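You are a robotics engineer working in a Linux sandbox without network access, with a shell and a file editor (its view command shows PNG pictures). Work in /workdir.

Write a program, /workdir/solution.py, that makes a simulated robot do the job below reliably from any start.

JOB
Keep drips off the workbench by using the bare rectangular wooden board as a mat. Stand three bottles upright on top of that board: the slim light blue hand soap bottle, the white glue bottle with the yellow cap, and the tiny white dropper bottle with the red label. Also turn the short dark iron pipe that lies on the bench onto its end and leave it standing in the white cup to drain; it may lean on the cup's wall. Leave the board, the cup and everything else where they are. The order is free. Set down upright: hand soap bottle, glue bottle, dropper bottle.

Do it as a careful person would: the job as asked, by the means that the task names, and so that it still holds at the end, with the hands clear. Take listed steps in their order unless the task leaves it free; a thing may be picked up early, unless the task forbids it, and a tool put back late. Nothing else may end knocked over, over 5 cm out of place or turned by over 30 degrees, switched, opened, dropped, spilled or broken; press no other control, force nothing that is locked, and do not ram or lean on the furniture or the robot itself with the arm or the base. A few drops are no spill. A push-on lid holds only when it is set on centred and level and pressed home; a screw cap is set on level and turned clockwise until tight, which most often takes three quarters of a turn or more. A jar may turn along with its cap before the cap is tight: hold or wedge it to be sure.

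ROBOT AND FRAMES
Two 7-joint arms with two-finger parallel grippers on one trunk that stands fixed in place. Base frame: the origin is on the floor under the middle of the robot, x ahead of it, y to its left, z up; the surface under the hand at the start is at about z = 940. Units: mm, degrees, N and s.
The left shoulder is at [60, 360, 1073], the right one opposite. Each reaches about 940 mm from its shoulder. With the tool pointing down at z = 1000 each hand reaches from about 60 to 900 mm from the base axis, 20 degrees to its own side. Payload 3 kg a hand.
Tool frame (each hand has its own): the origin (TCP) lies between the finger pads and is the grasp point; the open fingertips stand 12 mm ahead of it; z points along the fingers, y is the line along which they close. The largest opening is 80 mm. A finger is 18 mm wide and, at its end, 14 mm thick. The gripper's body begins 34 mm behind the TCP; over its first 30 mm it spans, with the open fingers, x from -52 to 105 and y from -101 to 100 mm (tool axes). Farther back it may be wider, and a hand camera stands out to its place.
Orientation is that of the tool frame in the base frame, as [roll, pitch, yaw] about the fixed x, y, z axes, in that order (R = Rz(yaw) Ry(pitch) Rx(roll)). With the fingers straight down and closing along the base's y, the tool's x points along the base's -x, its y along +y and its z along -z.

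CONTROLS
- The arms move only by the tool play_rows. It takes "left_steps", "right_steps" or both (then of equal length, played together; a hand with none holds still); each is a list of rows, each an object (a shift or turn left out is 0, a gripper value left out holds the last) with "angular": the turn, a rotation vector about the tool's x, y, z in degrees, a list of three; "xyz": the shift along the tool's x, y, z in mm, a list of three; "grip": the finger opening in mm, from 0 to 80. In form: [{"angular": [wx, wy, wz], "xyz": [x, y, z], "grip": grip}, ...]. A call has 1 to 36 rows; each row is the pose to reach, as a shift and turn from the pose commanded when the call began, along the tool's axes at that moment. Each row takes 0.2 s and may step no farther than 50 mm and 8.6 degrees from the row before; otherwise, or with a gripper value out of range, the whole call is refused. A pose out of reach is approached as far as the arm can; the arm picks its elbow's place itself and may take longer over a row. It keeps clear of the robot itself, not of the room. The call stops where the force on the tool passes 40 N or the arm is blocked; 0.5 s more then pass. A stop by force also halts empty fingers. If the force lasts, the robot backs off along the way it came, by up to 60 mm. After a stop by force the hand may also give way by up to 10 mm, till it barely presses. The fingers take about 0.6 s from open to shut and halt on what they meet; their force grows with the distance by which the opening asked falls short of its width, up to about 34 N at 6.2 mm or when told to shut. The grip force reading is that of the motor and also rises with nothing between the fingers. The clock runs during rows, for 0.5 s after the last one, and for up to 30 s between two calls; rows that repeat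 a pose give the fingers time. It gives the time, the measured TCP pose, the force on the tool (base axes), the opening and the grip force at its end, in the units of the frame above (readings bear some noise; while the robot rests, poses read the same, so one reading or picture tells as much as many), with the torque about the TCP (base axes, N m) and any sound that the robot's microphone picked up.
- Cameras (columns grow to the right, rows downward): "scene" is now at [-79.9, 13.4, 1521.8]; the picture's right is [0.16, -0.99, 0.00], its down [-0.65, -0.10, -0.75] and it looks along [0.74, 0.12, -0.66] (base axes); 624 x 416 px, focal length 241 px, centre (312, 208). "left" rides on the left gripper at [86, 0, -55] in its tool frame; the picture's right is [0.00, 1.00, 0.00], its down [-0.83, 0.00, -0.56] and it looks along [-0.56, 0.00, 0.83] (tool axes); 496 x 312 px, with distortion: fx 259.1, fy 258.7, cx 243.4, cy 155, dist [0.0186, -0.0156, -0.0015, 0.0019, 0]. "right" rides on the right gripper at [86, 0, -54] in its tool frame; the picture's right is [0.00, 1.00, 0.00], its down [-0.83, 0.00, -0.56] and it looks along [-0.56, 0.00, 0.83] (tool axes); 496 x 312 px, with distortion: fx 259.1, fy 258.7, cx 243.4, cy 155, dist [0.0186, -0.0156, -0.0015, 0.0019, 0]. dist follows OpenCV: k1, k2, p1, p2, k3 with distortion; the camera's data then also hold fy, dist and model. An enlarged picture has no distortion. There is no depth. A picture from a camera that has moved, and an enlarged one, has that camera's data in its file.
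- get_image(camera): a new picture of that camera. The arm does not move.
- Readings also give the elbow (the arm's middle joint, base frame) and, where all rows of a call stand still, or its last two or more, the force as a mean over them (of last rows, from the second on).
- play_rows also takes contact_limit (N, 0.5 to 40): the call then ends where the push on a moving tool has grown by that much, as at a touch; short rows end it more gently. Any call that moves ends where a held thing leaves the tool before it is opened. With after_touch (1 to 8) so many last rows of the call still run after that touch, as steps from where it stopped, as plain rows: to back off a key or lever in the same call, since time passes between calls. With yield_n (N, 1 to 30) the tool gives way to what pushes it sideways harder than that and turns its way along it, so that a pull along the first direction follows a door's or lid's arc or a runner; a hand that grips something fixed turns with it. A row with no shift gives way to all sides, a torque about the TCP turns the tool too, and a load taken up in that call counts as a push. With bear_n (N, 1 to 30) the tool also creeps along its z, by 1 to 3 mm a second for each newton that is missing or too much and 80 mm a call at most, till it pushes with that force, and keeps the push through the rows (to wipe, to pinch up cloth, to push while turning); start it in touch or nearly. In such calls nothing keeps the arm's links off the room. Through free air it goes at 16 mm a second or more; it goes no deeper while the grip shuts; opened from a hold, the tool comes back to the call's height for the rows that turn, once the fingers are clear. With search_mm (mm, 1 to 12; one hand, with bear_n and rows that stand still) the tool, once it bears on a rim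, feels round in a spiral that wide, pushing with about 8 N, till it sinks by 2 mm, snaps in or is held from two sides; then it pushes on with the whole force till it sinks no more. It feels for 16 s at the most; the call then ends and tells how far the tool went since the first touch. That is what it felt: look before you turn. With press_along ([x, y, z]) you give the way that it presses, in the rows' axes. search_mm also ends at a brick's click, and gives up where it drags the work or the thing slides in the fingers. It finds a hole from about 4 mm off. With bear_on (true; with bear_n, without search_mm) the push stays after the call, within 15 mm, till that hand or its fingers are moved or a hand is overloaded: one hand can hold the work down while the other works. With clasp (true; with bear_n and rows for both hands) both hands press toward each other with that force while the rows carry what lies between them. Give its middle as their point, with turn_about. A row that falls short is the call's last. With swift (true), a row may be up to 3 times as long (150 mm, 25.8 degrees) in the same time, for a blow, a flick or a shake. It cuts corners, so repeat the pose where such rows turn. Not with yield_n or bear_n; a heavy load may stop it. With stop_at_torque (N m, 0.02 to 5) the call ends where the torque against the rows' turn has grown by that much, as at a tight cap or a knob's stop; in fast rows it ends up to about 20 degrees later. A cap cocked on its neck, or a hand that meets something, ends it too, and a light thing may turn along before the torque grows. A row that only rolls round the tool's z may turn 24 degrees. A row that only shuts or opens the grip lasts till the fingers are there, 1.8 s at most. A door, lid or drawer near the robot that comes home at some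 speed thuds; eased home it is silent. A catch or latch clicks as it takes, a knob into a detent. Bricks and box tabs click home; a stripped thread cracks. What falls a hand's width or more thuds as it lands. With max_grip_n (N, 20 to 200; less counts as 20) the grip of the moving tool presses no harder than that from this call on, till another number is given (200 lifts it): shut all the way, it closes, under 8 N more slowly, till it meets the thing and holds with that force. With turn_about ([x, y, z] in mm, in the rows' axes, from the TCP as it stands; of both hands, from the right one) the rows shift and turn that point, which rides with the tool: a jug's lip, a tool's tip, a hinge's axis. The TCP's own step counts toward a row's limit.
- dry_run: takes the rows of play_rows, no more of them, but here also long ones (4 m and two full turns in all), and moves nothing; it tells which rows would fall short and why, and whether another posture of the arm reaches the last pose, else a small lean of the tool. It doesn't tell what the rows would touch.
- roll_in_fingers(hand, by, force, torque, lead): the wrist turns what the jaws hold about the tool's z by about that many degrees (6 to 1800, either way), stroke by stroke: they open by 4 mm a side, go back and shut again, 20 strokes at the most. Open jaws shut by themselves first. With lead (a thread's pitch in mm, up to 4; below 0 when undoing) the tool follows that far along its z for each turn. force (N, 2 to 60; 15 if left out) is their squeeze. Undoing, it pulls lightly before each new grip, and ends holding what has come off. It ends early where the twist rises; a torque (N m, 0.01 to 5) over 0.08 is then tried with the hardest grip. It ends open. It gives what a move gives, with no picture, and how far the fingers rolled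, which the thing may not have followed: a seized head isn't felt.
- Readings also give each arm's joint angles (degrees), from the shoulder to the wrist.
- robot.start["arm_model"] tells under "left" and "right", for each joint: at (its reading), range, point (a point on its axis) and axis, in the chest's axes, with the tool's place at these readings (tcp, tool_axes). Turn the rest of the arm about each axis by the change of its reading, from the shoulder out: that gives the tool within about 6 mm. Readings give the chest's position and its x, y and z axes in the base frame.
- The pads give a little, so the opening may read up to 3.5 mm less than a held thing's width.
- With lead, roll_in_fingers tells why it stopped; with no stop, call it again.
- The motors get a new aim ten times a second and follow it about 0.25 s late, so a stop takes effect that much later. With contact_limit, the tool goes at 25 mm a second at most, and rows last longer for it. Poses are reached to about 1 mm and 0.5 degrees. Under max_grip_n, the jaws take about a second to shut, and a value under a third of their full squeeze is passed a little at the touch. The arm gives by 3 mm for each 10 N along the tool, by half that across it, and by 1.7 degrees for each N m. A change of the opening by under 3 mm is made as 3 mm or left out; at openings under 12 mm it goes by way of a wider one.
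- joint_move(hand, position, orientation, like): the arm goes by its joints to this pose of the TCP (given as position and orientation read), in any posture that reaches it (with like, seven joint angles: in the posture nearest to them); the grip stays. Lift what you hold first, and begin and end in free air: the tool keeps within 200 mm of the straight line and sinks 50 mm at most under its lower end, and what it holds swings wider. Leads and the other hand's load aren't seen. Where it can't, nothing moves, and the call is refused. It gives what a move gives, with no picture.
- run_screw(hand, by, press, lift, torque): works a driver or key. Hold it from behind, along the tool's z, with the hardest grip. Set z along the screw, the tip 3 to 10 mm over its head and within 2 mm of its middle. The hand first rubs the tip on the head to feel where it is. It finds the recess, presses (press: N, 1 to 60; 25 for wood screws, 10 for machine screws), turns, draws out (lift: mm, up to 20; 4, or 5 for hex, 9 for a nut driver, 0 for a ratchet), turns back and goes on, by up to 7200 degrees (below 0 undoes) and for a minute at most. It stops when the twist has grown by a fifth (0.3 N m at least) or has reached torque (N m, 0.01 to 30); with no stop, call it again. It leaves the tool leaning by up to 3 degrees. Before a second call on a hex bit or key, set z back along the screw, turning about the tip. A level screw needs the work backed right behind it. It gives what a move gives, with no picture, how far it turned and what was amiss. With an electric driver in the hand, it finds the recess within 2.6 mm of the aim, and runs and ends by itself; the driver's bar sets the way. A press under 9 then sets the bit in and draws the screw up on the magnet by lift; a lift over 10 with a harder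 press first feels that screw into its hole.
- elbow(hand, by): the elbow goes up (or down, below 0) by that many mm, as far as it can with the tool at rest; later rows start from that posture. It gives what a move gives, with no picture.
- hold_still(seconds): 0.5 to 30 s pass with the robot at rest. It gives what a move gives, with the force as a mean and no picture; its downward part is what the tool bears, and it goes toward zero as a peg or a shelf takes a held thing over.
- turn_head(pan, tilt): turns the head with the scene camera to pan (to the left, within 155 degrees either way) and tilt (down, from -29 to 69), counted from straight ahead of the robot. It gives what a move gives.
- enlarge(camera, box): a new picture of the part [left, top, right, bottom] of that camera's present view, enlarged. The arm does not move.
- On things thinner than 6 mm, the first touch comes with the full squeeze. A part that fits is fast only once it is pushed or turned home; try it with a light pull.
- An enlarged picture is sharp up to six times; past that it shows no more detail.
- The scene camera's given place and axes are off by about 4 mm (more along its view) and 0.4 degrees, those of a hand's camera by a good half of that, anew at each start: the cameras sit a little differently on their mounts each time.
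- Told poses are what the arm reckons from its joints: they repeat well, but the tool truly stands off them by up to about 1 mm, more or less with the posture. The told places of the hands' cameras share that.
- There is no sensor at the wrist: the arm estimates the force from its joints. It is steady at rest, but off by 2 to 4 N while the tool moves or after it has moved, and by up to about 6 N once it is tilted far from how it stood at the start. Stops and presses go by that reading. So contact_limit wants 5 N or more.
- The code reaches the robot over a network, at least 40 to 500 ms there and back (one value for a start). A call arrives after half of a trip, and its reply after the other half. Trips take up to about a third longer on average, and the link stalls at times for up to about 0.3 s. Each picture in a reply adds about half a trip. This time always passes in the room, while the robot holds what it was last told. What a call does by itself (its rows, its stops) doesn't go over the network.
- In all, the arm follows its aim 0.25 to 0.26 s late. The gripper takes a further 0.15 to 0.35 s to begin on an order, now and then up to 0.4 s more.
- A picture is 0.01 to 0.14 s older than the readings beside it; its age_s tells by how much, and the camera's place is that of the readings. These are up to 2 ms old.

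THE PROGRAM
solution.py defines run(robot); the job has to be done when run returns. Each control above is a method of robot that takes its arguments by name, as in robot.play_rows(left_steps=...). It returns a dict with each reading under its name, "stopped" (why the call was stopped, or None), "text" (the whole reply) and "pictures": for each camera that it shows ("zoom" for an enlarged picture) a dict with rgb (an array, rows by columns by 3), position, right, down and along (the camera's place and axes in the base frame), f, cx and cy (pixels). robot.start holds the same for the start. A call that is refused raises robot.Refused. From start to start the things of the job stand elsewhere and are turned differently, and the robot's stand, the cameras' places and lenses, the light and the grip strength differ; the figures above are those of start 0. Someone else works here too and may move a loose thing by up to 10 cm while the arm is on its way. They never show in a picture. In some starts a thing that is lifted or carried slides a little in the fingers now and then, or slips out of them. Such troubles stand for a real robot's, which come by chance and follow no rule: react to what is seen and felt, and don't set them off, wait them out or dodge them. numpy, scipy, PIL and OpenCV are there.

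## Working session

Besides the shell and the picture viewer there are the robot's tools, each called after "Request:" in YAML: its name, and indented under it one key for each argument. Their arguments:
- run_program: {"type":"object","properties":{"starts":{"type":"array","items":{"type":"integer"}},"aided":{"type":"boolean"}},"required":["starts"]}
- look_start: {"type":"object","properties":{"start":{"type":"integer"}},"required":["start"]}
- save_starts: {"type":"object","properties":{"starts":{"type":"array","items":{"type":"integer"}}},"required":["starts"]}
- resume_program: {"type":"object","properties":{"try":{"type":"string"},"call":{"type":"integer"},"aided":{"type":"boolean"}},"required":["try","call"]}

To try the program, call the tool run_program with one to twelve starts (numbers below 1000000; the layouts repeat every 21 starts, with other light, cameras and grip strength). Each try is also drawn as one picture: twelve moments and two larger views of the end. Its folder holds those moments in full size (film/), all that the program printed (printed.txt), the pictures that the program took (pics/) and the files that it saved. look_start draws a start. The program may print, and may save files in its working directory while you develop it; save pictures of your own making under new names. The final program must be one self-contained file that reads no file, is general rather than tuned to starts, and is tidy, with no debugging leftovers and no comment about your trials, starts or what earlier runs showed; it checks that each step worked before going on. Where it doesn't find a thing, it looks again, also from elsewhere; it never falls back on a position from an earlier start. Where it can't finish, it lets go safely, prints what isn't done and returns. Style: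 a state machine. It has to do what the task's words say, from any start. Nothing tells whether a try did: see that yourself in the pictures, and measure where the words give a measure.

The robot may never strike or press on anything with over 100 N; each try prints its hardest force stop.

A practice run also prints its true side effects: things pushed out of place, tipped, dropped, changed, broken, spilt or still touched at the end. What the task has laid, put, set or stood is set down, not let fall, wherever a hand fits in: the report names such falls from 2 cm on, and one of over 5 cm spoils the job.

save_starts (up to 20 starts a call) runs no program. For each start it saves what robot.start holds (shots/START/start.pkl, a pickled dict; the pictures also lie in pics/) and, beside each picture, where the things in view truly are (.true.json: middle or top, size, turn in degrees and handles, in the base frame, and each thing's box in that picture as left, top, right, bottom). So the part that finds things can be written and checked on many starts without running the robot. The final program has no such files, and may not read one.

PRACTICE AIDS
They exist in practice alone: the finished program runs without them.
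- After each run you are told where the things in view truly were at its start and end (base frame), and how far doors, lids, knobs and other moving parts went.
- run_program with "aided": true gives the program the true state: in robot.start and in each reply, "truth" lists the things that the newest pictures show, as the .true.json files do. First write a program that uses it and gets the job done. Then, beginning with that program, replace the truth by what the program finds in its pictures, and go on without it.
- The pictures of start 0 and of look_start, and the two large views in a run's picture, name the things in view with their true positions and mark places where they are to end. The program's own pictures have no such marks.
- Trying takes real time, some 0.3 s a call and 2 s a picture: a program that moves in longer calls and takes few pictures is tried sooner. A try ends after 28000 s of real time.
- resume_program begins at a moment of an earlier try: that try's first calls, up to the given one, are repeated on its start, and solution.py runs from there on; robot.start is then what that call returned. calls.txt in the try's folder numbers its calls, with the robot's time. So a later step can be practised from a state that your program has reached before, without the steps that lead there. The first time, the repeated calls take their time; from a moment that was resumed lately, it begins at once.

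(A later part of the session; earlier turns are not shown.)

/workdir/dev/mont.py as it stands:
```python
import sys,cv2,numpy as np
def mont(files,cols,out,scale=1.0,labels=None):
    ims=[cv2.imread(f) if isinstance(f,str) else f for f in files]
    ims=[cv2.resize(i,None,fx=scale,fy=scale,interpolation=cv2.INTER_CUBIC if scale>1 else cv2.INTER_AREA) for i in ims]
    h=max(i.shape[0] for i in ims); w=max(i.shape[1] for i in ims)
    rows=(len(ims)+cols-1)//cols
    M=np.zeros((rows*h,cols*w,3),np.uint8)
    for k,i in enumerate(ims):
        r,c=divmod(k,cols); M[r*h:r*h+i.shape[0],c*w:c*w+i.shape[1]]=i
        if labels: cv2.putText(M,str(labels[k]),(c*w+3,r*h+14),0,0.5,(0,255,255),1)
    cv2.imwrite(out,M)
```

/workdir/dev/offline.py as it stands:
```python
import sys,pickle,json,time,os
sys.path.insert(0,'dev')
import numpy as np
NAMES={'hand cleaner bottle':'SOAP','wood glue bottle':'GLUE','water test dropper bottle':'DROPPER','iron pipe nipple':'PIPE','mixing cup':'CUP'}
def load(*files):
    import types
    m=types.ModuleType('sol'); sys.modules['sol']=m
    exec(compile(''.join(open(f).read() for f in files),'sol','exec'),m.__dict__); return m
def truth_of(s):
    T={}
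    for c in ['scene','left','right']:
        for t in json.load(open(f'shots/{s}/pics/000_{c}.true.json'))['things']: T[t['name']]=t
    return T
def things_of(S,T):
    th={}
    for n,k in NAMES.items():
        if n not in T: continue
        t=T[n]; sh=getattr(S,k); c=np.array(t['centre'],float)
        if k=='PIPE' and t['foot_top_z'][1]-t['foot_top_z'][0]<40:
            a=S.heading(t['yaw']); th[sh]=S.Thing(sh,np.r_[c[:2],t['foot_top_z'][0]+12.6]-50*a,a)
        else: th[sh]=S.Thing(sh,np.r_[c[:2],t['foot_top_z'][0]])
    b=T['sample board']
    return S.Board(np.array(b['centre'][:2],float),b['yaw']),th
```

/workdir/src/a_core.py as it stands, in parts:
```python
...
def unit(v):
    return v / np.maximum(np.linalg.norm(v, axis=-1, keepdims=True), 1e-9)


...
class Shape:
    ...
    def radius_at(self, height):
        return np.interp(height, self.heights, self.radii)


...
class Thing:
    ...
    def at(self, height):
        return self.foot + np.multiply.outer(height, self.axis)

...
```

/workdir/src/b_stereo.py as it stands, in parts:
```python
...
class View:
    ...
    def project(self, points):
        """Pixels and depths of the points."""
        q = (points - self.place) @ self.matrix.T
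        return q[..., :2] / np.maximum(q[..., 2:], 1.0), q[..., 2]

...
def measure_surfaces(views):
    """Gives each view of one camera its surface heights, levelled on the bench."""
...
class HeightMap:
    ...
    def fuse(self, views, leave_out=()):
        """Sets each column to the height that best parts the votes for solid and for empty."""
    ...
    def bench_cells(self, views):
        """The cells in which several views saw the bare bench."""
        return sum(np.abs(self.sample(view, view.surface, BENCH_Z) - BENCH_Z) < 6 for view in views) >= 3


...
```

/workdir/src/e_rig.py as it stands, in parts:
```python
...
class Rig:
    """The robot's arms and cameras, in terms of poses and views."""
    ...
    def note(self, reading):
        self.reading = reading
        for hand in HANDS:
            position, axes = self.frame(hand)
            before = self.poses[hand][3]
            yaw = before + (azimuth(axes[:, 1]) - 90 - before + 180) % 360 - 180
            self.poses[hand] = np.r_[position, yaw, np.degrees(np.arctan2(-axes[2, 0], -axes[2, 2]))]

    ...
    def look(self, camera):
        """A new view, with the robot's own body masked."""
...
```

Request:
run_program:
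  starts: [11,12,13,14,15,16,17,18,19,20]
  aided: true

```text
start 11: the program ran to its end; ended at 20 s after 36 calls; force stops 0; side effects: none; picture: runs/008_start11/film.png
truly, at the start (base frame, mm): hand cleaner bottle middle [918.0, 224.0, 1035.0], turned -173.0 degrees; sample board middle [723.0, -60.0, 959.0], turned -146.0 degrees; wood glue bottle middle [797.0, -288.0, 1025.0], turned -72.0 degrees; water test dropper bottle middle [767.0, 194.0, 985.0], turned 144.0 degrees; iron pipe nipple middle [752.0, 246.0, 953.0], turned -2.0 degrees; mixing cup middle [659.0, -339.0, 988.0], turned -138.0 degrees; fuse pack middle [901.0, -194.0, 982.0], turned -90.0 degrees; iron tee middle [903.0, -313.0, 951.0], turned -70.0 degrees; fire starter box middle [914.0, -514.0, 1045.0], turned -90.0 degrees
truly, at the end (base frame, mm): hand cleaner bottle middle [918.0, 224.0, 1035.0], turned -173.0 degrees; sample board middle [723.0, -60.0, 959.0], turned -146.0 degrees; wood glue bottle middle [797.0, -288.0, 1025.0], turned -72.0 degrees; water test dropper bottle middle [767.0, 194.0, 985.0], turned 144.0 degrees; iron pipe nipple middle [752.0, 246.0, 953.0], turned -2.0 degrees; mixing cup middle [659.0, -339.0, 988.0], turned -138.0 degrees
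truly, parts that move: torch gas knob turns from 0 (shut) to 120 (open) degrees: 0 at the start, 0 to 0 on the way, 0 at the end

start 12: the program ran to its end; ended at 40 s after 36 calls; force stops 0; side effects: none; picture: runs/008_start12/film.png
truly, at the start (base frame, mm): hand cleaner bottle middle [375.0, 298.0, 1035.0], turned -124.0 degrees; sample board middle [363.0, 29.0, 959.0], turned -100.0 degrees; wood glue bottle middle [419.0, -392.0, 1025.0], turned 88.0 degrees; water test dropper bottle middle [449.0, 313.0, 985.0], turned -120.0 degrees; iron pipe nipple middle [437.0, 223.0, 953.0], turned -151.0 degrees; mixing cup middle [271.0, -209.0, 988.0], turned -109.0 degrees; green tape roll middle [620.0, 90.0, 1199.0], turned -90.0 degrees; spa filter box middle [620.0, 180.0, 1057.0], turned -90.0 degrees; torch igniter button middle [561.0, 542.0, 1270.0], slid to -0.0 (shut 0.0, open 4.0); torch gas knob middle [554.0, 542.0, 1225.0], turned to 0.0 degrees (shut 0.0, open 120.0); water heater cord middle [796.0, 127.0, 1312.0]; primer spray can middle [565.0, -238.0, 1035.0], turned -90.0 degrees; laser level middle [590.0, 453.0, 1025.0], turned -90.0 degrees; level mount middle [673.0, 407.0, 990.0], turned -90.0 degrees; propane torch middle [580.0, 550.0, 1186.0], turned -90.0 degrees; drain auger box middle [501.0, -36.0, 982.0], turned -90.0 degrees
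truly, at the end (base frame, mm): hand cleaner bottle middle [375.0, 298.0, 1035.0], turned -124.0 degrees; sample board middle [363.0, 29.0, 959.0], turned -100.0 degrees; wood glue bottle middle [419.0, -392.0, 1025.0], turned 88.0 degrees; water test dropper bottle middle [449.0, 313.0, 985.0], turned -120.0 degrees; iron pipe nipple middle [437.0, 223.0, 953.0], turned -151.0 degrees; mixing cup middle [271.0, -209.0, 988.0], turned -109.0 degrees; green tape roll middle [620.0, 90.0, 1199.0], turned -90.0 degrees; fire starter box middle [514.0, -514.0, 1045.0], turned -90.0 degrees
truly, parts that move: torch igniter button slides from 0 (shut) to 4 (open) mm: -0 at the start, -0 to -0 on the way, -0 at the end; torch gas knob turns from 0 (shut) to 120 (open) degrees: 0 at the start, 0 to 0 on the way, 0 at the end; heater cold valve turns from 0 (shut) to 90 (open) degrees: 90 at the start, 90 to 90 on the way, 90 at the end; heater hot valve turns from 0 (shut) to 90 (open) degrees: 90 at the start, 90 to 90 on the way, 90 at the end

start 13: the program ran to its end; ended at 20 s after 36 calls; force stops 0; side effects: none; picture: runs/008_start13/film.png
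truly, at the start (base frame, mm): hand cleaner bottle middle [734.0, 259.0, 1035.0], turned 135.0 degrees; sample board middle [642.0, -17.0, 959.0], turned 89.0 degrees; wood glue bottle middle [936.0, -203.0, 1025.0], turned -88.0 degrees; water test dropper bottle middle [790.0, 113.0, 985.0], turned -77.0 degrees; iron pipe nipple middle [736.0, 158.0, 953.0], turned -5.0 degrees; mixing cup middle [624.0, -284.0, 988.0], turned -178.0 degrees; fuse pack middle [851.0, -244.0, 982.0], turned -90.0 degrees; primer spray can middle [915.0, -288.0, 1035.0], turned -90.0 degrees
truly, at the end (base frame, mm): hand cleaner bottle middle [734.0, 259.0, 1035.0], turned 135.0 degrees; sample board middle [642.0, -17.0, 959.0], turned 89.0 degrees; wood glue bottle middle [936.0, -203.0, 1025.0], turned -88.0 degrees; water test dropper bottle middle [790.0, 113.0, 985.0], turned -77.0 degrees; iron pipe nipple middle [736.0, 158.0, 953.0], turned -5.0 degrees; mixing cup middle [624.0, -284.0, 988.0], turned -178.0 degrees
truly, parts that move: torch gas knob turns from 0 (shut) to 120 (open) degrees: 0 at the start, 0 to 0 on the way, 0 at the end

start 14: the program ran to its end; ended at 34 s after 36 calls; force stops 0; side effects: none; picture: runs/008_start14/film.png
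truly, at the start (base frame, mm): hand cleaner bottle middle [852.0, 98.0, 1035.0], turned 88.0 degrees; sample board middle [681.0, -141.0, 959.0], turned 87.0 degrees; wood glue bottle middle [662.0, -299.0, 1025.0], turned 147.0 degrees; water test dropper bottle middle [579.0, 189.0, 985.0], turned 37.0 degrees; iron pipe nipple middle [794.0, 249.0, 953.0], turned 168.0 degrees; mixing cup middle [721.0, -428.0, 988.0], turned 66.0 degrees; fuse pack middle [851.0, -243.0, 982.0], turned -90.0 degrees; primer spray can middle [915.0, -288.0, 1035.0], turned -90.0 degrees; iron tee middle [853.0, -362.0, 951.0], turned -70.0 degrees; fire starter box middle [864.0, -564.0, 1045.0], turned -90.0 degrees
truly, at the end (base frame, mm): hand cleaner bottle middle [852.0, 98.0, 1035.0], turned 88.0 degrees; sample board middle [681.0, -141.0, 959.0], turned 87.0 degrees; wood glue bottle middle [662.0, -299.0, 1025.0], turned 147.0 degrees; water test dropper bottle middle [579.0, 189.0, 985.0], turned 37.0 degrees; iron pipe nipple middle [794.0, 249.0, 953.0], turned 168.0 degrees; mixing cup middle [721.0, -428.0, 988.0], turned 66.0 degrees
truly, parts that move: torch igniter button slides from 0 (shut) to 4 (open) mm: -0 at the start, -0 to -0 on the way, -0 at the end; torch gas knob turns from 0 (shut) to 120 (open) degrees: 0 at the start, 0 to 0 on the way, 0 at the end

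start 15: the program ran to its end; ended at 38 s after 36 calls; force stops 0; side effects: none; picture: runs/008_start15/film.png
truly, at the start (base frame, mm): hand cleaner bottle middle [850.0, 302.0, 1035.0], turned 123.0 degrees; sample board middle [647.0, -55.0, 959.0], turned 66.0 degrees; wood glue bottle middle [720.0, -408.0, 1025.0], turned 152.0 degrees; water test dropper bottle middle [812.0, 126.0, 985.0], turned -51.0 degrees; iron pipe nipple middle [657.0, 248.0, 953.0], turned 115.0 degrees; mixing cup middle [604.0, -262.0, 988.0], turned 65.0 degrees; shop rag middle [714.0, 434.0, 960.0], its own corners [[648.0, 512.0, 943.0], [635.0, 406.0, 947.0], [715.0, 327.0, 947.0], [781.0, 482.0, 943.0]], 39% lying open
truly, at the end (base frame, mm): hand cleaner bottle middle [850.0, 302.0, 1035.0], turned 123.0 degrees; sample board middle [647.0, -55.0, 959.0], turned 66.0 degrees; wood glue bottle middle [720.0, -408.0, 1025.0], turned 152.0 degrees; water test dropper bottle middle [812.0, 126.0, 985.0], turned -51.0 degrees; iron pipe nipple middle [657.0, 248.0, 953.0], turned 115.0 degrees; mixing cup middle [604.0, -262.0, 988.0], turned 65.0 degrees
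truly, parts that move: torch gas knob turns from 0 (shut) to 120 (open) degrees: 0 at the start, 0 to 0 on the way, 0 at the end

start 16: the program ran to its end; ended at 22 s after 36 calls; force stops 0; side effects: none; picture: runs/008_start16/film.png
truly, at the start (base frame, mm): hand cleaner bottle middle [841.0, 242.0, 1035.0], turned 57.0 degrees; sample board middle [643.0, -20.0, 959.0], turned 5.0 degrees; wood glue bottle middle [735.0, -168.0, 1025.0], turned 147.0 degrees; water test dropper bottle middle [699.0, 340.0, 985.0], turned 101.0 degrees; iron pipe nipple middle [667.0, 207.0, 953.0], turned 88.0 degrees; mixing cup middle [692.0, -413.0, 988.0], turned 121.0 degrees; shop rag middle [714.0, 484.0, 960.0], its own corners [[648.0, 562.0, 943.0], [635.0, 456.0, 947.0], [715.0, 377.0, 947.0], [781.0, 533.0, 943.0]], 39% lying open; leak finder can middle [830.0, 530.0, 1025.0], turned -100.0 degrees; cutting oil can middle [810.0, 571.0, 1030.0], turned -80.0 degrees
truly, at the end (base frame, mm): hand cleaner bottle middle [841.0, 242.0, 1035.0], turned 57.0 degrees; sample board middle [643.0, -20.0, 959.0], turned 5.0 degrees; wood glue bottle middle [735.0, -168.0, 1025.0], turned 147.0 degrees; water test dropper bottle middle [699.0, 340.0, 985.0], turned 101.0 degrees; iron pipe nipple middle [667.0, 207.0, 953.0], turned 88.0 degrees; mixing cup middle [692.0, -413.0, 988.0], turned 121.0 degrees
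truly, parts that move: torch gas knob turns from 0 (shut) to 120 (open) degrees: 0 at the start, 0 to 0 on the way, 0 at the end

start 17: the program ran to its end; ended at 21 s after 36 calls; force stops 0; side effects: none; picture: runs/008_start17/film.png
truly, at the start (base frame, mm): hand cleaner bottle middle [827.0, 194.0, 1035.0], turned -12.0 degrees; sample board middle [698.0, -51.0, 959.0], turned -98.0 degrees; wood glue bottle middle [804.0, -524.0, 1025.0], turned 90.0 degrees; water test dropper bottle middle [631.0, 216.0, 985.0], turned 0.0 degrees; iron pipe nipple middle [846.0, 76.0, 953.0], turned 163.0 degrees; mixing cup middle [701.0, -491.0, 988.0], turned 22.0 degrees; shop rag middle [764.0, 384.0, 960.0], its own corners [[698.0, 462.0, 943.0], [685.0, 356.0, 947.0], [765.0, 277.0, 947.0], [831.0, 432.0, 943.0]], 39% lying open
truly, at the end (base frame, mm): hand cleaner bottle middle [827.0, 194.0, 1035.0], turned -12.0 degrees; sample board middle [698.0, -51.0, 959.0], turned -98.0 degrees; wood glue bottle middle [804.0, -524.0, 1025.0], turned 90.0 degrees; water test dropper bottle middle [631.0, 216.0, 985.0], turned 0.0 degrees; iron pipe nipple middle [846.0, 76.0, 953.0], turned 163.0 degrees; mixing cup middle [701.0, -491.0, 988.0], turned 22.0 degrees
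truly, parts that move: torch gas knob turns from 0 (shut) to 120 (open) degrees: 0 at the start, 0 to 0 on the way, 0 at the end

start 18: the program ran to its end; ended at 29 s after 36 calls; force stops 0; side effects: none; picture: runs/008_start18/film.png
truly, at the start (base frame, mm): hand cleaner bottle middle [713.0, 265.0, 1035.0], turned 79.0 degrees; sample board middle [660.0, -78.0, 959.0], turned -128.0 degrees; wood glue bottle middle [774.0, -408.0, 1025.0], turned -95.0 degrees; water test dropper bottle middle [767.0, 170.0, 985.0], turned 89.0 degrees; iron pipe nipple middle [616.0, 119.0, 953.0], turned -16.0 degrees; mixing cup middle [653.0, -267.0, 988.0], turned 171.0 degrees; fuse pack middle [851.0, -244.0, 982.0], turned -90.0 degrees; primer spray can middle [915.0, -288.0, 1035.0], turned -90.0 degrees; drain auger box middle [851.0, -86.0, 982.0], turned -90.0 degrees; shop rag middle [714.0, 434.0, 960.0], its own corners [[648.0, 512.0, 943.0], [635.0, 406.0, 947.0], [715.0, 327.0, 947.0], [781.0, 482.0, 943.0]], 39% lying open; iron tee middle [853.0, -363.0, 951.0], turned -70.0 degrees
truly, at the end (base frame, mm): hand cleaner bottle middle [713.0, 265.0, 1035.0], turned 79.0 degrees; sample board middle [660.0, -78.0, 959.0], turned -128.0 degrees; wood glue bottle middle [774.0, -408.0, 1025.0], turned -95.0 degrees; water test dropper bottle middle [767.0, 170.0, 985.0], turned 89.0 degrees; iron pipe nipple middle [616.0, 119.0, 953.0], turned -16.0 degrees; mixing cup middle [653.0, -267.0, 988.0], turned 171.0 degrees
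truly, parts that move: torch gas knob turns from 0 (shut) to 120 (open) degrees: 0 at the start, 0 to 0 on the way, 0 at the end

start 19: the program ran to its end; ended at 29 s after 36 calls; force stops 0; side effects: none; picture: runs/008_start19/film.png
truly, at the start (base frame, mm): hand cleaner bottle middle [595.0, 281.0, 1035.0], turned -20.0 degrees; sample board middle [510.0, -55.0, 959.0], turned 149.0 degrees; wood glue bottle middle [630.0, -249.0, 1025.0], turned 121.0 degrees; water test dropper bottle middle [570.0, 158.0, 985.0], turned 2.0 degrees; iron pipe nipple middle [668.0, 282.0, 953.0], turned 121.0 degrees; mixing cup middle [522.0, -307.0, 988.0], turned -65.0 degrees; primer spray can middle [765.0, -238.0, 1035.0], turned -90.0 degrees; green tape roll middle [820.0, 90.0, 1199.0], turned -90.0 degrees; fuse pack middle [701.0, -194.0, 982.0], turned -90.0 degrees; linseed oil bottle middle [820.0, -306.0, 1050.0], turned -90.0 degrees; iron tee middle [703.0, -313.0, 951.0], turned -70.0 degrees; spa filter box middle [820.0, 180.0, 1057.0], turned -90.0 degrees; fire starter block middle [735.0, -446.0, 1004.0], turned -90.0 degrees; fire starter box middle [714.0, -514.0, 1045.0], turned -90.0 degrees; drain auger box middle [701.0, -36.0, 982.0], turned -90.0 degrees; fire starter block middle [735.0, -513.0, 1004.0], turned -90.0 degrees
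truly, at the end (base frame, mm): hand cleaner bottle middle [595.0, 281.0, 1035.0], turned -20.0 degrees; sample board middle [510.0, -55.0, 959.0], turned 149.0 degrees; wood glue bottle middle [630.0, -249.0, 1025.0], turned 121.0 degrees; water test dropper bottle middle [570.0, 158.0, 985.0], turned 2.0 degrees; iron pipe nipple middle [668.0, 282.0, 953.0], turned 121.0 degrees; mixing cup middle [522.0, -307.0, 988.0], turned -65.0 degrees
truly, parts that move: heater cold valve turns from 0 (shut) to 90 (open) degrees: 90 at the start, 90 to 90 on the way, 90 at the end; torch igniter button slides from 0 (shut) to 4 (open) mm: -0 at the start, -0 to -0 on the way, -0 at the end; torch gas knob turns from 0 (shut) to 120 (open) degrees: 0 at the start, 0 to 0 on the way, 0 at the end

start 20: the program ran to its end; ended at 24 s after 36 calls; force stops 0; side effects: none; picture: runs/008_start20/film.png
truly, at the start (base frame, mm): hand cleaner bottle middle [849.0, 162.0, 1035.0], turned -148.0 degrees; sample board middle [719.0, -119.0, 959.0], turned -23.0 degrees; wood glue bottle middle [759.0, -330.0, 1025.0], turned 86.0 degrees; water test dropper bottle middle [855.0, 40.0, 985.0], turned 159.0 degrees; iron pipe nipple middle [657.0, 113.0, 953.0], turned 152.0 degrees; mixing cup middle [649.0, -283.0, 988.0], turned -87.0 degrees
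truly, at the end (base frame, mm): hand cleaner bottle middle [849.0, 162.0, 1035.0], turned -148.0 degrees; sample board middle [719.0, -119.0, 959.0], turned -23.0 degrees; wood glue bottle middle [759.0, -330.0, 1025.0], turned 86.0 degrees; water test dropper bottle middle [855.0, 40.0, 985.0], turned 159.0 degrees; iron pipe nipple middle [657.0, 113.0, 953.0], turned 152.0 degrees; mixing cup middle [649.0, -283.0, 988.0], turned -87.0 degrees
truly, parts that move: torch gas knob turns from 0 (shut) to 120 (open) degrees: 0 at the start, 0 to 0 on the way, 0 at the end
```

```bash
cd /workdir
mkdir -p cache; cat > dev/sv.py <<'E'
import sys; sys.path.insert(0,'dev')
from offline import *
import glob,cv2
from mont import mont
def loadS(extra=()):
    return load(*[f for f in sorted(glob.glob('src/[a-z]_*.py'))],*extra)
def path(s): return glob.glob(f'runs/00[78]_start{s}')[0]
class Fake:
    def __init__(s,start): s.start=start
    def get_image(s,camera): return {'pictures':{camera:s.pic}}
def survey(S,s,redo=False):
    o=pickle.load(open(path(s)+'/survey.pkl','rb'))
    f=Fake(o['start']); rig=S.Rig(f); V=[]
    for cam,pic,reading in o['views']:
        rig.note(reading); f.pic=pic; V.append(rig.look(cam))
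    c=f'cache/z{s}.npy'
    if os.path.exists(c) and not redo:
        for v,z in zip(V,np.load(c)): v.surface=z.astype('f4')/32
    else:
        for h in S.HANDS: S.measure_surfaces([v for v in V if v.camera==h])
        np.save(c,np.array([np.rint(v.surface*32) for v in V]).astype('u2'))
    return o,V,rig
def show(M,T=None,s=2):
    H=M.heights; x0,y0=M.origin; c=4.
    im=cv2.applyColorMap(np.clip((H-920)*255/300,0,255).astype('u1'),cv2.COLORMAP_TURBO)
    im=cv2.resize(im,None,fx=s,fy=s,interpolation=0)
    for t in (T or {}).values():
        if 'size' in t:
            b=cv2.boxPoints(((t['centre'][0],t['centre'][1]),tuple(t['size'][:2]),t['yaw']))
            q=np.c_[((b[:,1]-y0)/c+.5)*s,((b[:,0]-x0)/c+.5)*s]
            cv2.polylines(im,[np.round(q).astype('i4')],True,(255,255,255),1)
    return np.ascontiguousarray(im[::-1,::-1])
if __name__=='__main__':
    S=loadS()
    for s in map(int,sys.argv[1:]):
        t=time.time(); o,V,rig=survey(S,s,True); print(s,o['xe'],round(time.time()-t),flush=True)
E
export OMP_NUM_THREADS=1 OPENBLAS_NUM_THREADS=1; (python3 dev/sv.py $(seq 0 2 20) | tr '\n' ';' &  python3 dev/sv.py $(seq 1 2 19) | tr '\n' ';'; wait)
```

```text
1 420.0 16;3 420.0 15;5 465.0 15;7 430.0 15;9 460.0 15;11 460.0 15;13 415.0 15;15 425.0 15;17 460.0 15;19 300.0 16;0 380.0 15;2 435.0 15;4 420.0 15;6 420.0 15;8 420.0 15;10 425.0 15;12 150.0 15;14 420.0 15;16 425.0 16;18 420.0 15;20 460.0 12;
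```

```bash
cd /workdir; cat > dev/colstat.py <<'E'
import sys; sys.path.insert(0,'dev')
from sv import *
S=loadS()
from collections import defaultdict
D=defaultdict(list); W=[]
for s in range(21):
    o,V,rig=survey(S,s); b,th=things_of(S,o['truth'])
    for cam in S.HANDS:
        vs=[v for v in V if v.camera==cam]
        F=[];ws=[]
        for v in vs:
            rgb=cv2.GaussianBlur(v.rgb.astype('f4'),(0,0),0.6)+10; L=np.log(rgb)
            f=np.dstack([np.log(rgb.mean(-1)),L[...,0]-L[...,1],L[...,1]-L[...,2]])
            m=np.abs(v.surface-940)<5
            w=np.median(f[m],0); w[0]=np.percentile(f[m][:,0],60); ws.append(w); F.append(f)
        ws=np.array(ws); W.append((s,cam,ws.mean(0),ws.std(0)))
        for v,f,w in zip(vs,F,ws):
            w=np.r_[w[0],np.median(ws,0)[1:]]
            for sh,t in th.items():
                for lo,hi,name in sh.bands:
                    h=np.linspace(lo,hi,7)[1:-1]; c=t.at(h); d=v.place-c; d=S.unit(d-np.outer(d@t.axis,t.axis))
                    p=c+d*sh.radius_at(h)[:,None]; px,dep=v.project(p); px=np.rint(px).astype(int)
                    ok=(px[:,0]>=0)&(px[:,0]<496)&(px[:,1]>=0)&(px[:,1]<312)
                    for q,pp in zip(px[ok],p[ok]):
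                        if v.open[q[1],q[0]] and v.surface[q[1],q[0]]<pp[2]+25: D[(sh.name,lo,name)].append(np.r_[f[q[1],q[0]]-w,v.surface[q[1],q[0]]-pp[2],s])
np.set_printoptions(precision=2,suppress=True,linewidth=200)
a=np.array([w[2] for w in W]); print('wood',a.min(0),a.mean(0),a.max(0),'per-view std',np.mean([w[3] for w in W],0))
for k,a in D.items():
    a=np.array(a); z=a[:,3][a[:,3]>-500]
    print(k,len(a),'L',np.percentile(a[:,0],[5,25,50,75,95]),'rg',np.percentile(a[:,1],[5,25,50,75,95]),'gb',np.percentile(a[:,2],[5,25,50,75,95]),'dz',np.percentile(z,[10,50,90]).round(),round(len(z)/len(a),2))
E
python3 dev/colstat.py
```

```text
wood [4.83 0.05 0.26] [5.07 0.12 0.3 ] [5.26 0.18 0.34] per-view std [0.05 0.   0.  ]
('hand soap bottle', 3, 'blue') 1785 L [-0.62 -0.26 -0.11  0.01  0.13] rg [-0.24 -0.23 -0.21 -0.17 -0.08] gb [-0.43 -0.41 -0.39 -0.34 -0.18] dz [-13.  -6.   1.] 0.98
('hand soap bottle', 27, 'white') 1723 L [-0.11  0.15  0.29  0.37  0.46] rg [-0.17 -0.13 -0.12 -0.11 -0.09] gb [-0.34 -0.3  -0.28 -0.27 -0.24] dz [-11.  -4.   3.] 0.99
('hand soap bottle', 47, 'blue') 1556 L [-0.19 -0.02  0.11  0.2   0.32] rg [-0.3  -0.28 -0.25 -0.23 -0.17] gb [-0.5  -0.48 -0.44 -0.41 -0.35] dz [-22.  -7.   1.] 0.98
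('hand soap bottle', 173, 'white') 1287 L [-0.01  0.08  0.17  0.29  0.39] rg [-0.12 -0.11 -0.11 -0.1  -0.08] gb [-0.27 -0.25 -0.24 -0.23 -0.21] dz [-14.  -6.  -1.] 0.97
('iron pipe', 4, 'black') 1650 L [-1.23 -1.05 -0.93 -0.69 -0.25] rg [-0.14 -0.13 -0.11 -0.09 -0.06] gb [-0.34 -0.33 -0.31 -0.28 -0.24] dz [-16. -11.  -4.] 0.99
('dropper bottle', 12, 'red') 1832 L [-0.83 -0.54 -0.32 -0.09  0.09] rg [0.04 0.14 0.3  0.48 0.71] gb [-0.26 -0.23 -0.2  -0.17 -0.07] dz [-9. -3.  3.] 0.99
('dropper bottle', 24, 'white') 1798 L [-0.23  0.09  0.23  0.32  0.39] rg [-0.09 -0.07 -0.05 -0.03  0.17] gb [-0.29 -0.27 -0.24 -0.23 -0.17] dz [-13.  -6.   0.] 0.99
('dropper bottle', 83, 'black') 1727 L [-1.45 -1.18 -0.93 -0.61 -0.03] rg [-0.09 -0.05 -0.03 -0.    0.04] gb [-0.27 -0.23 -0.19 -0.13 -0.04] dz [-9. -6. -2.] 0.97
('cup', 10, 'white') 1106 L [-0.25  0.    0.19  0.29  0.38] rg [-0.12 -0.11 -0.1  -0.09 -0.07] gb [-0.26 -0.24 -0.23 -0.21 -0.18] dz [-47. -18.  14.] 0.99
('glue bottle', 3, 'white') 1225 L [-0.91 -0.27 -0.03  0.1   0.24] rg [-0.1  -0.09 -0.07 -0.05 -0.  ] gb [-0.24 -0.22 -0.19 -0.15 -0.05] dz [-11.  -4.   3.] 0.98
('glue bottle', 23, 'grey') 1247 L [-1.43 -0.91 -0.73 -0.43 -0.02] rg [-0.1  -0.08 -0.07 -0.05 -0.02] gb [-0.25 -0.22 -0.19 -0.16 -0.11] dz [-9. -2.  5.] 0.97
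('glue bottle', 42, 'white') 1400 L [-0.37 -0.01  0.21  0.33  0.42] rg [-0.13 -0.12 -0.11 -0.1  -0.07] gb [-0.28 -0.26 -0.25 -0.23 -0.19] dz [-20.  -6.   1.] 0.98
('glue bottle', 153, 'yellow') 1272 L [-0.47 -0.27 -0.14 -0.04  0.09] rg [0.01 0.07 0.09 0.1  0.13] gb [0.38 1.03 1.33 1.54 1.75] dz [-11.  -6.  -1.] 0.97
```

```bash
cd /workdir; cat > dev/maps.py <<'E'
import sys; sys.path.insert(0,'dev')
from sv import *
S=loadS(); ims=[]
for s in map(int,sys.argv[1:]):
    o,V,rig=survey(S,s); b,th=things_of(S,o['truth'])
    M=S.HeightMap(np.array([o['xe'],-700.]),np.zeros((170,340),'f4')); t=time.time(); M.fuse(V); 
    im=show(M,o['truth']); B=M.bench_cells(V); print(time.time()-t, o['xe']+4*np.argmax(B[:,100:250].mean(1)>0.5))
    ims.append(im)
mont(ims,2,'dev/m1.png',1.1,labels=sys.argv[1:])
E
python3 dev/maps.py 4 9 13 17 12 14
```

```text
0.6258285045623779 560.0
0.6226911544799805 608.0
0.6380043029785156 559.0
0.6432435512542725 608.0
0.6493189334869385 214.0
0.6408863067626953 560.0
```

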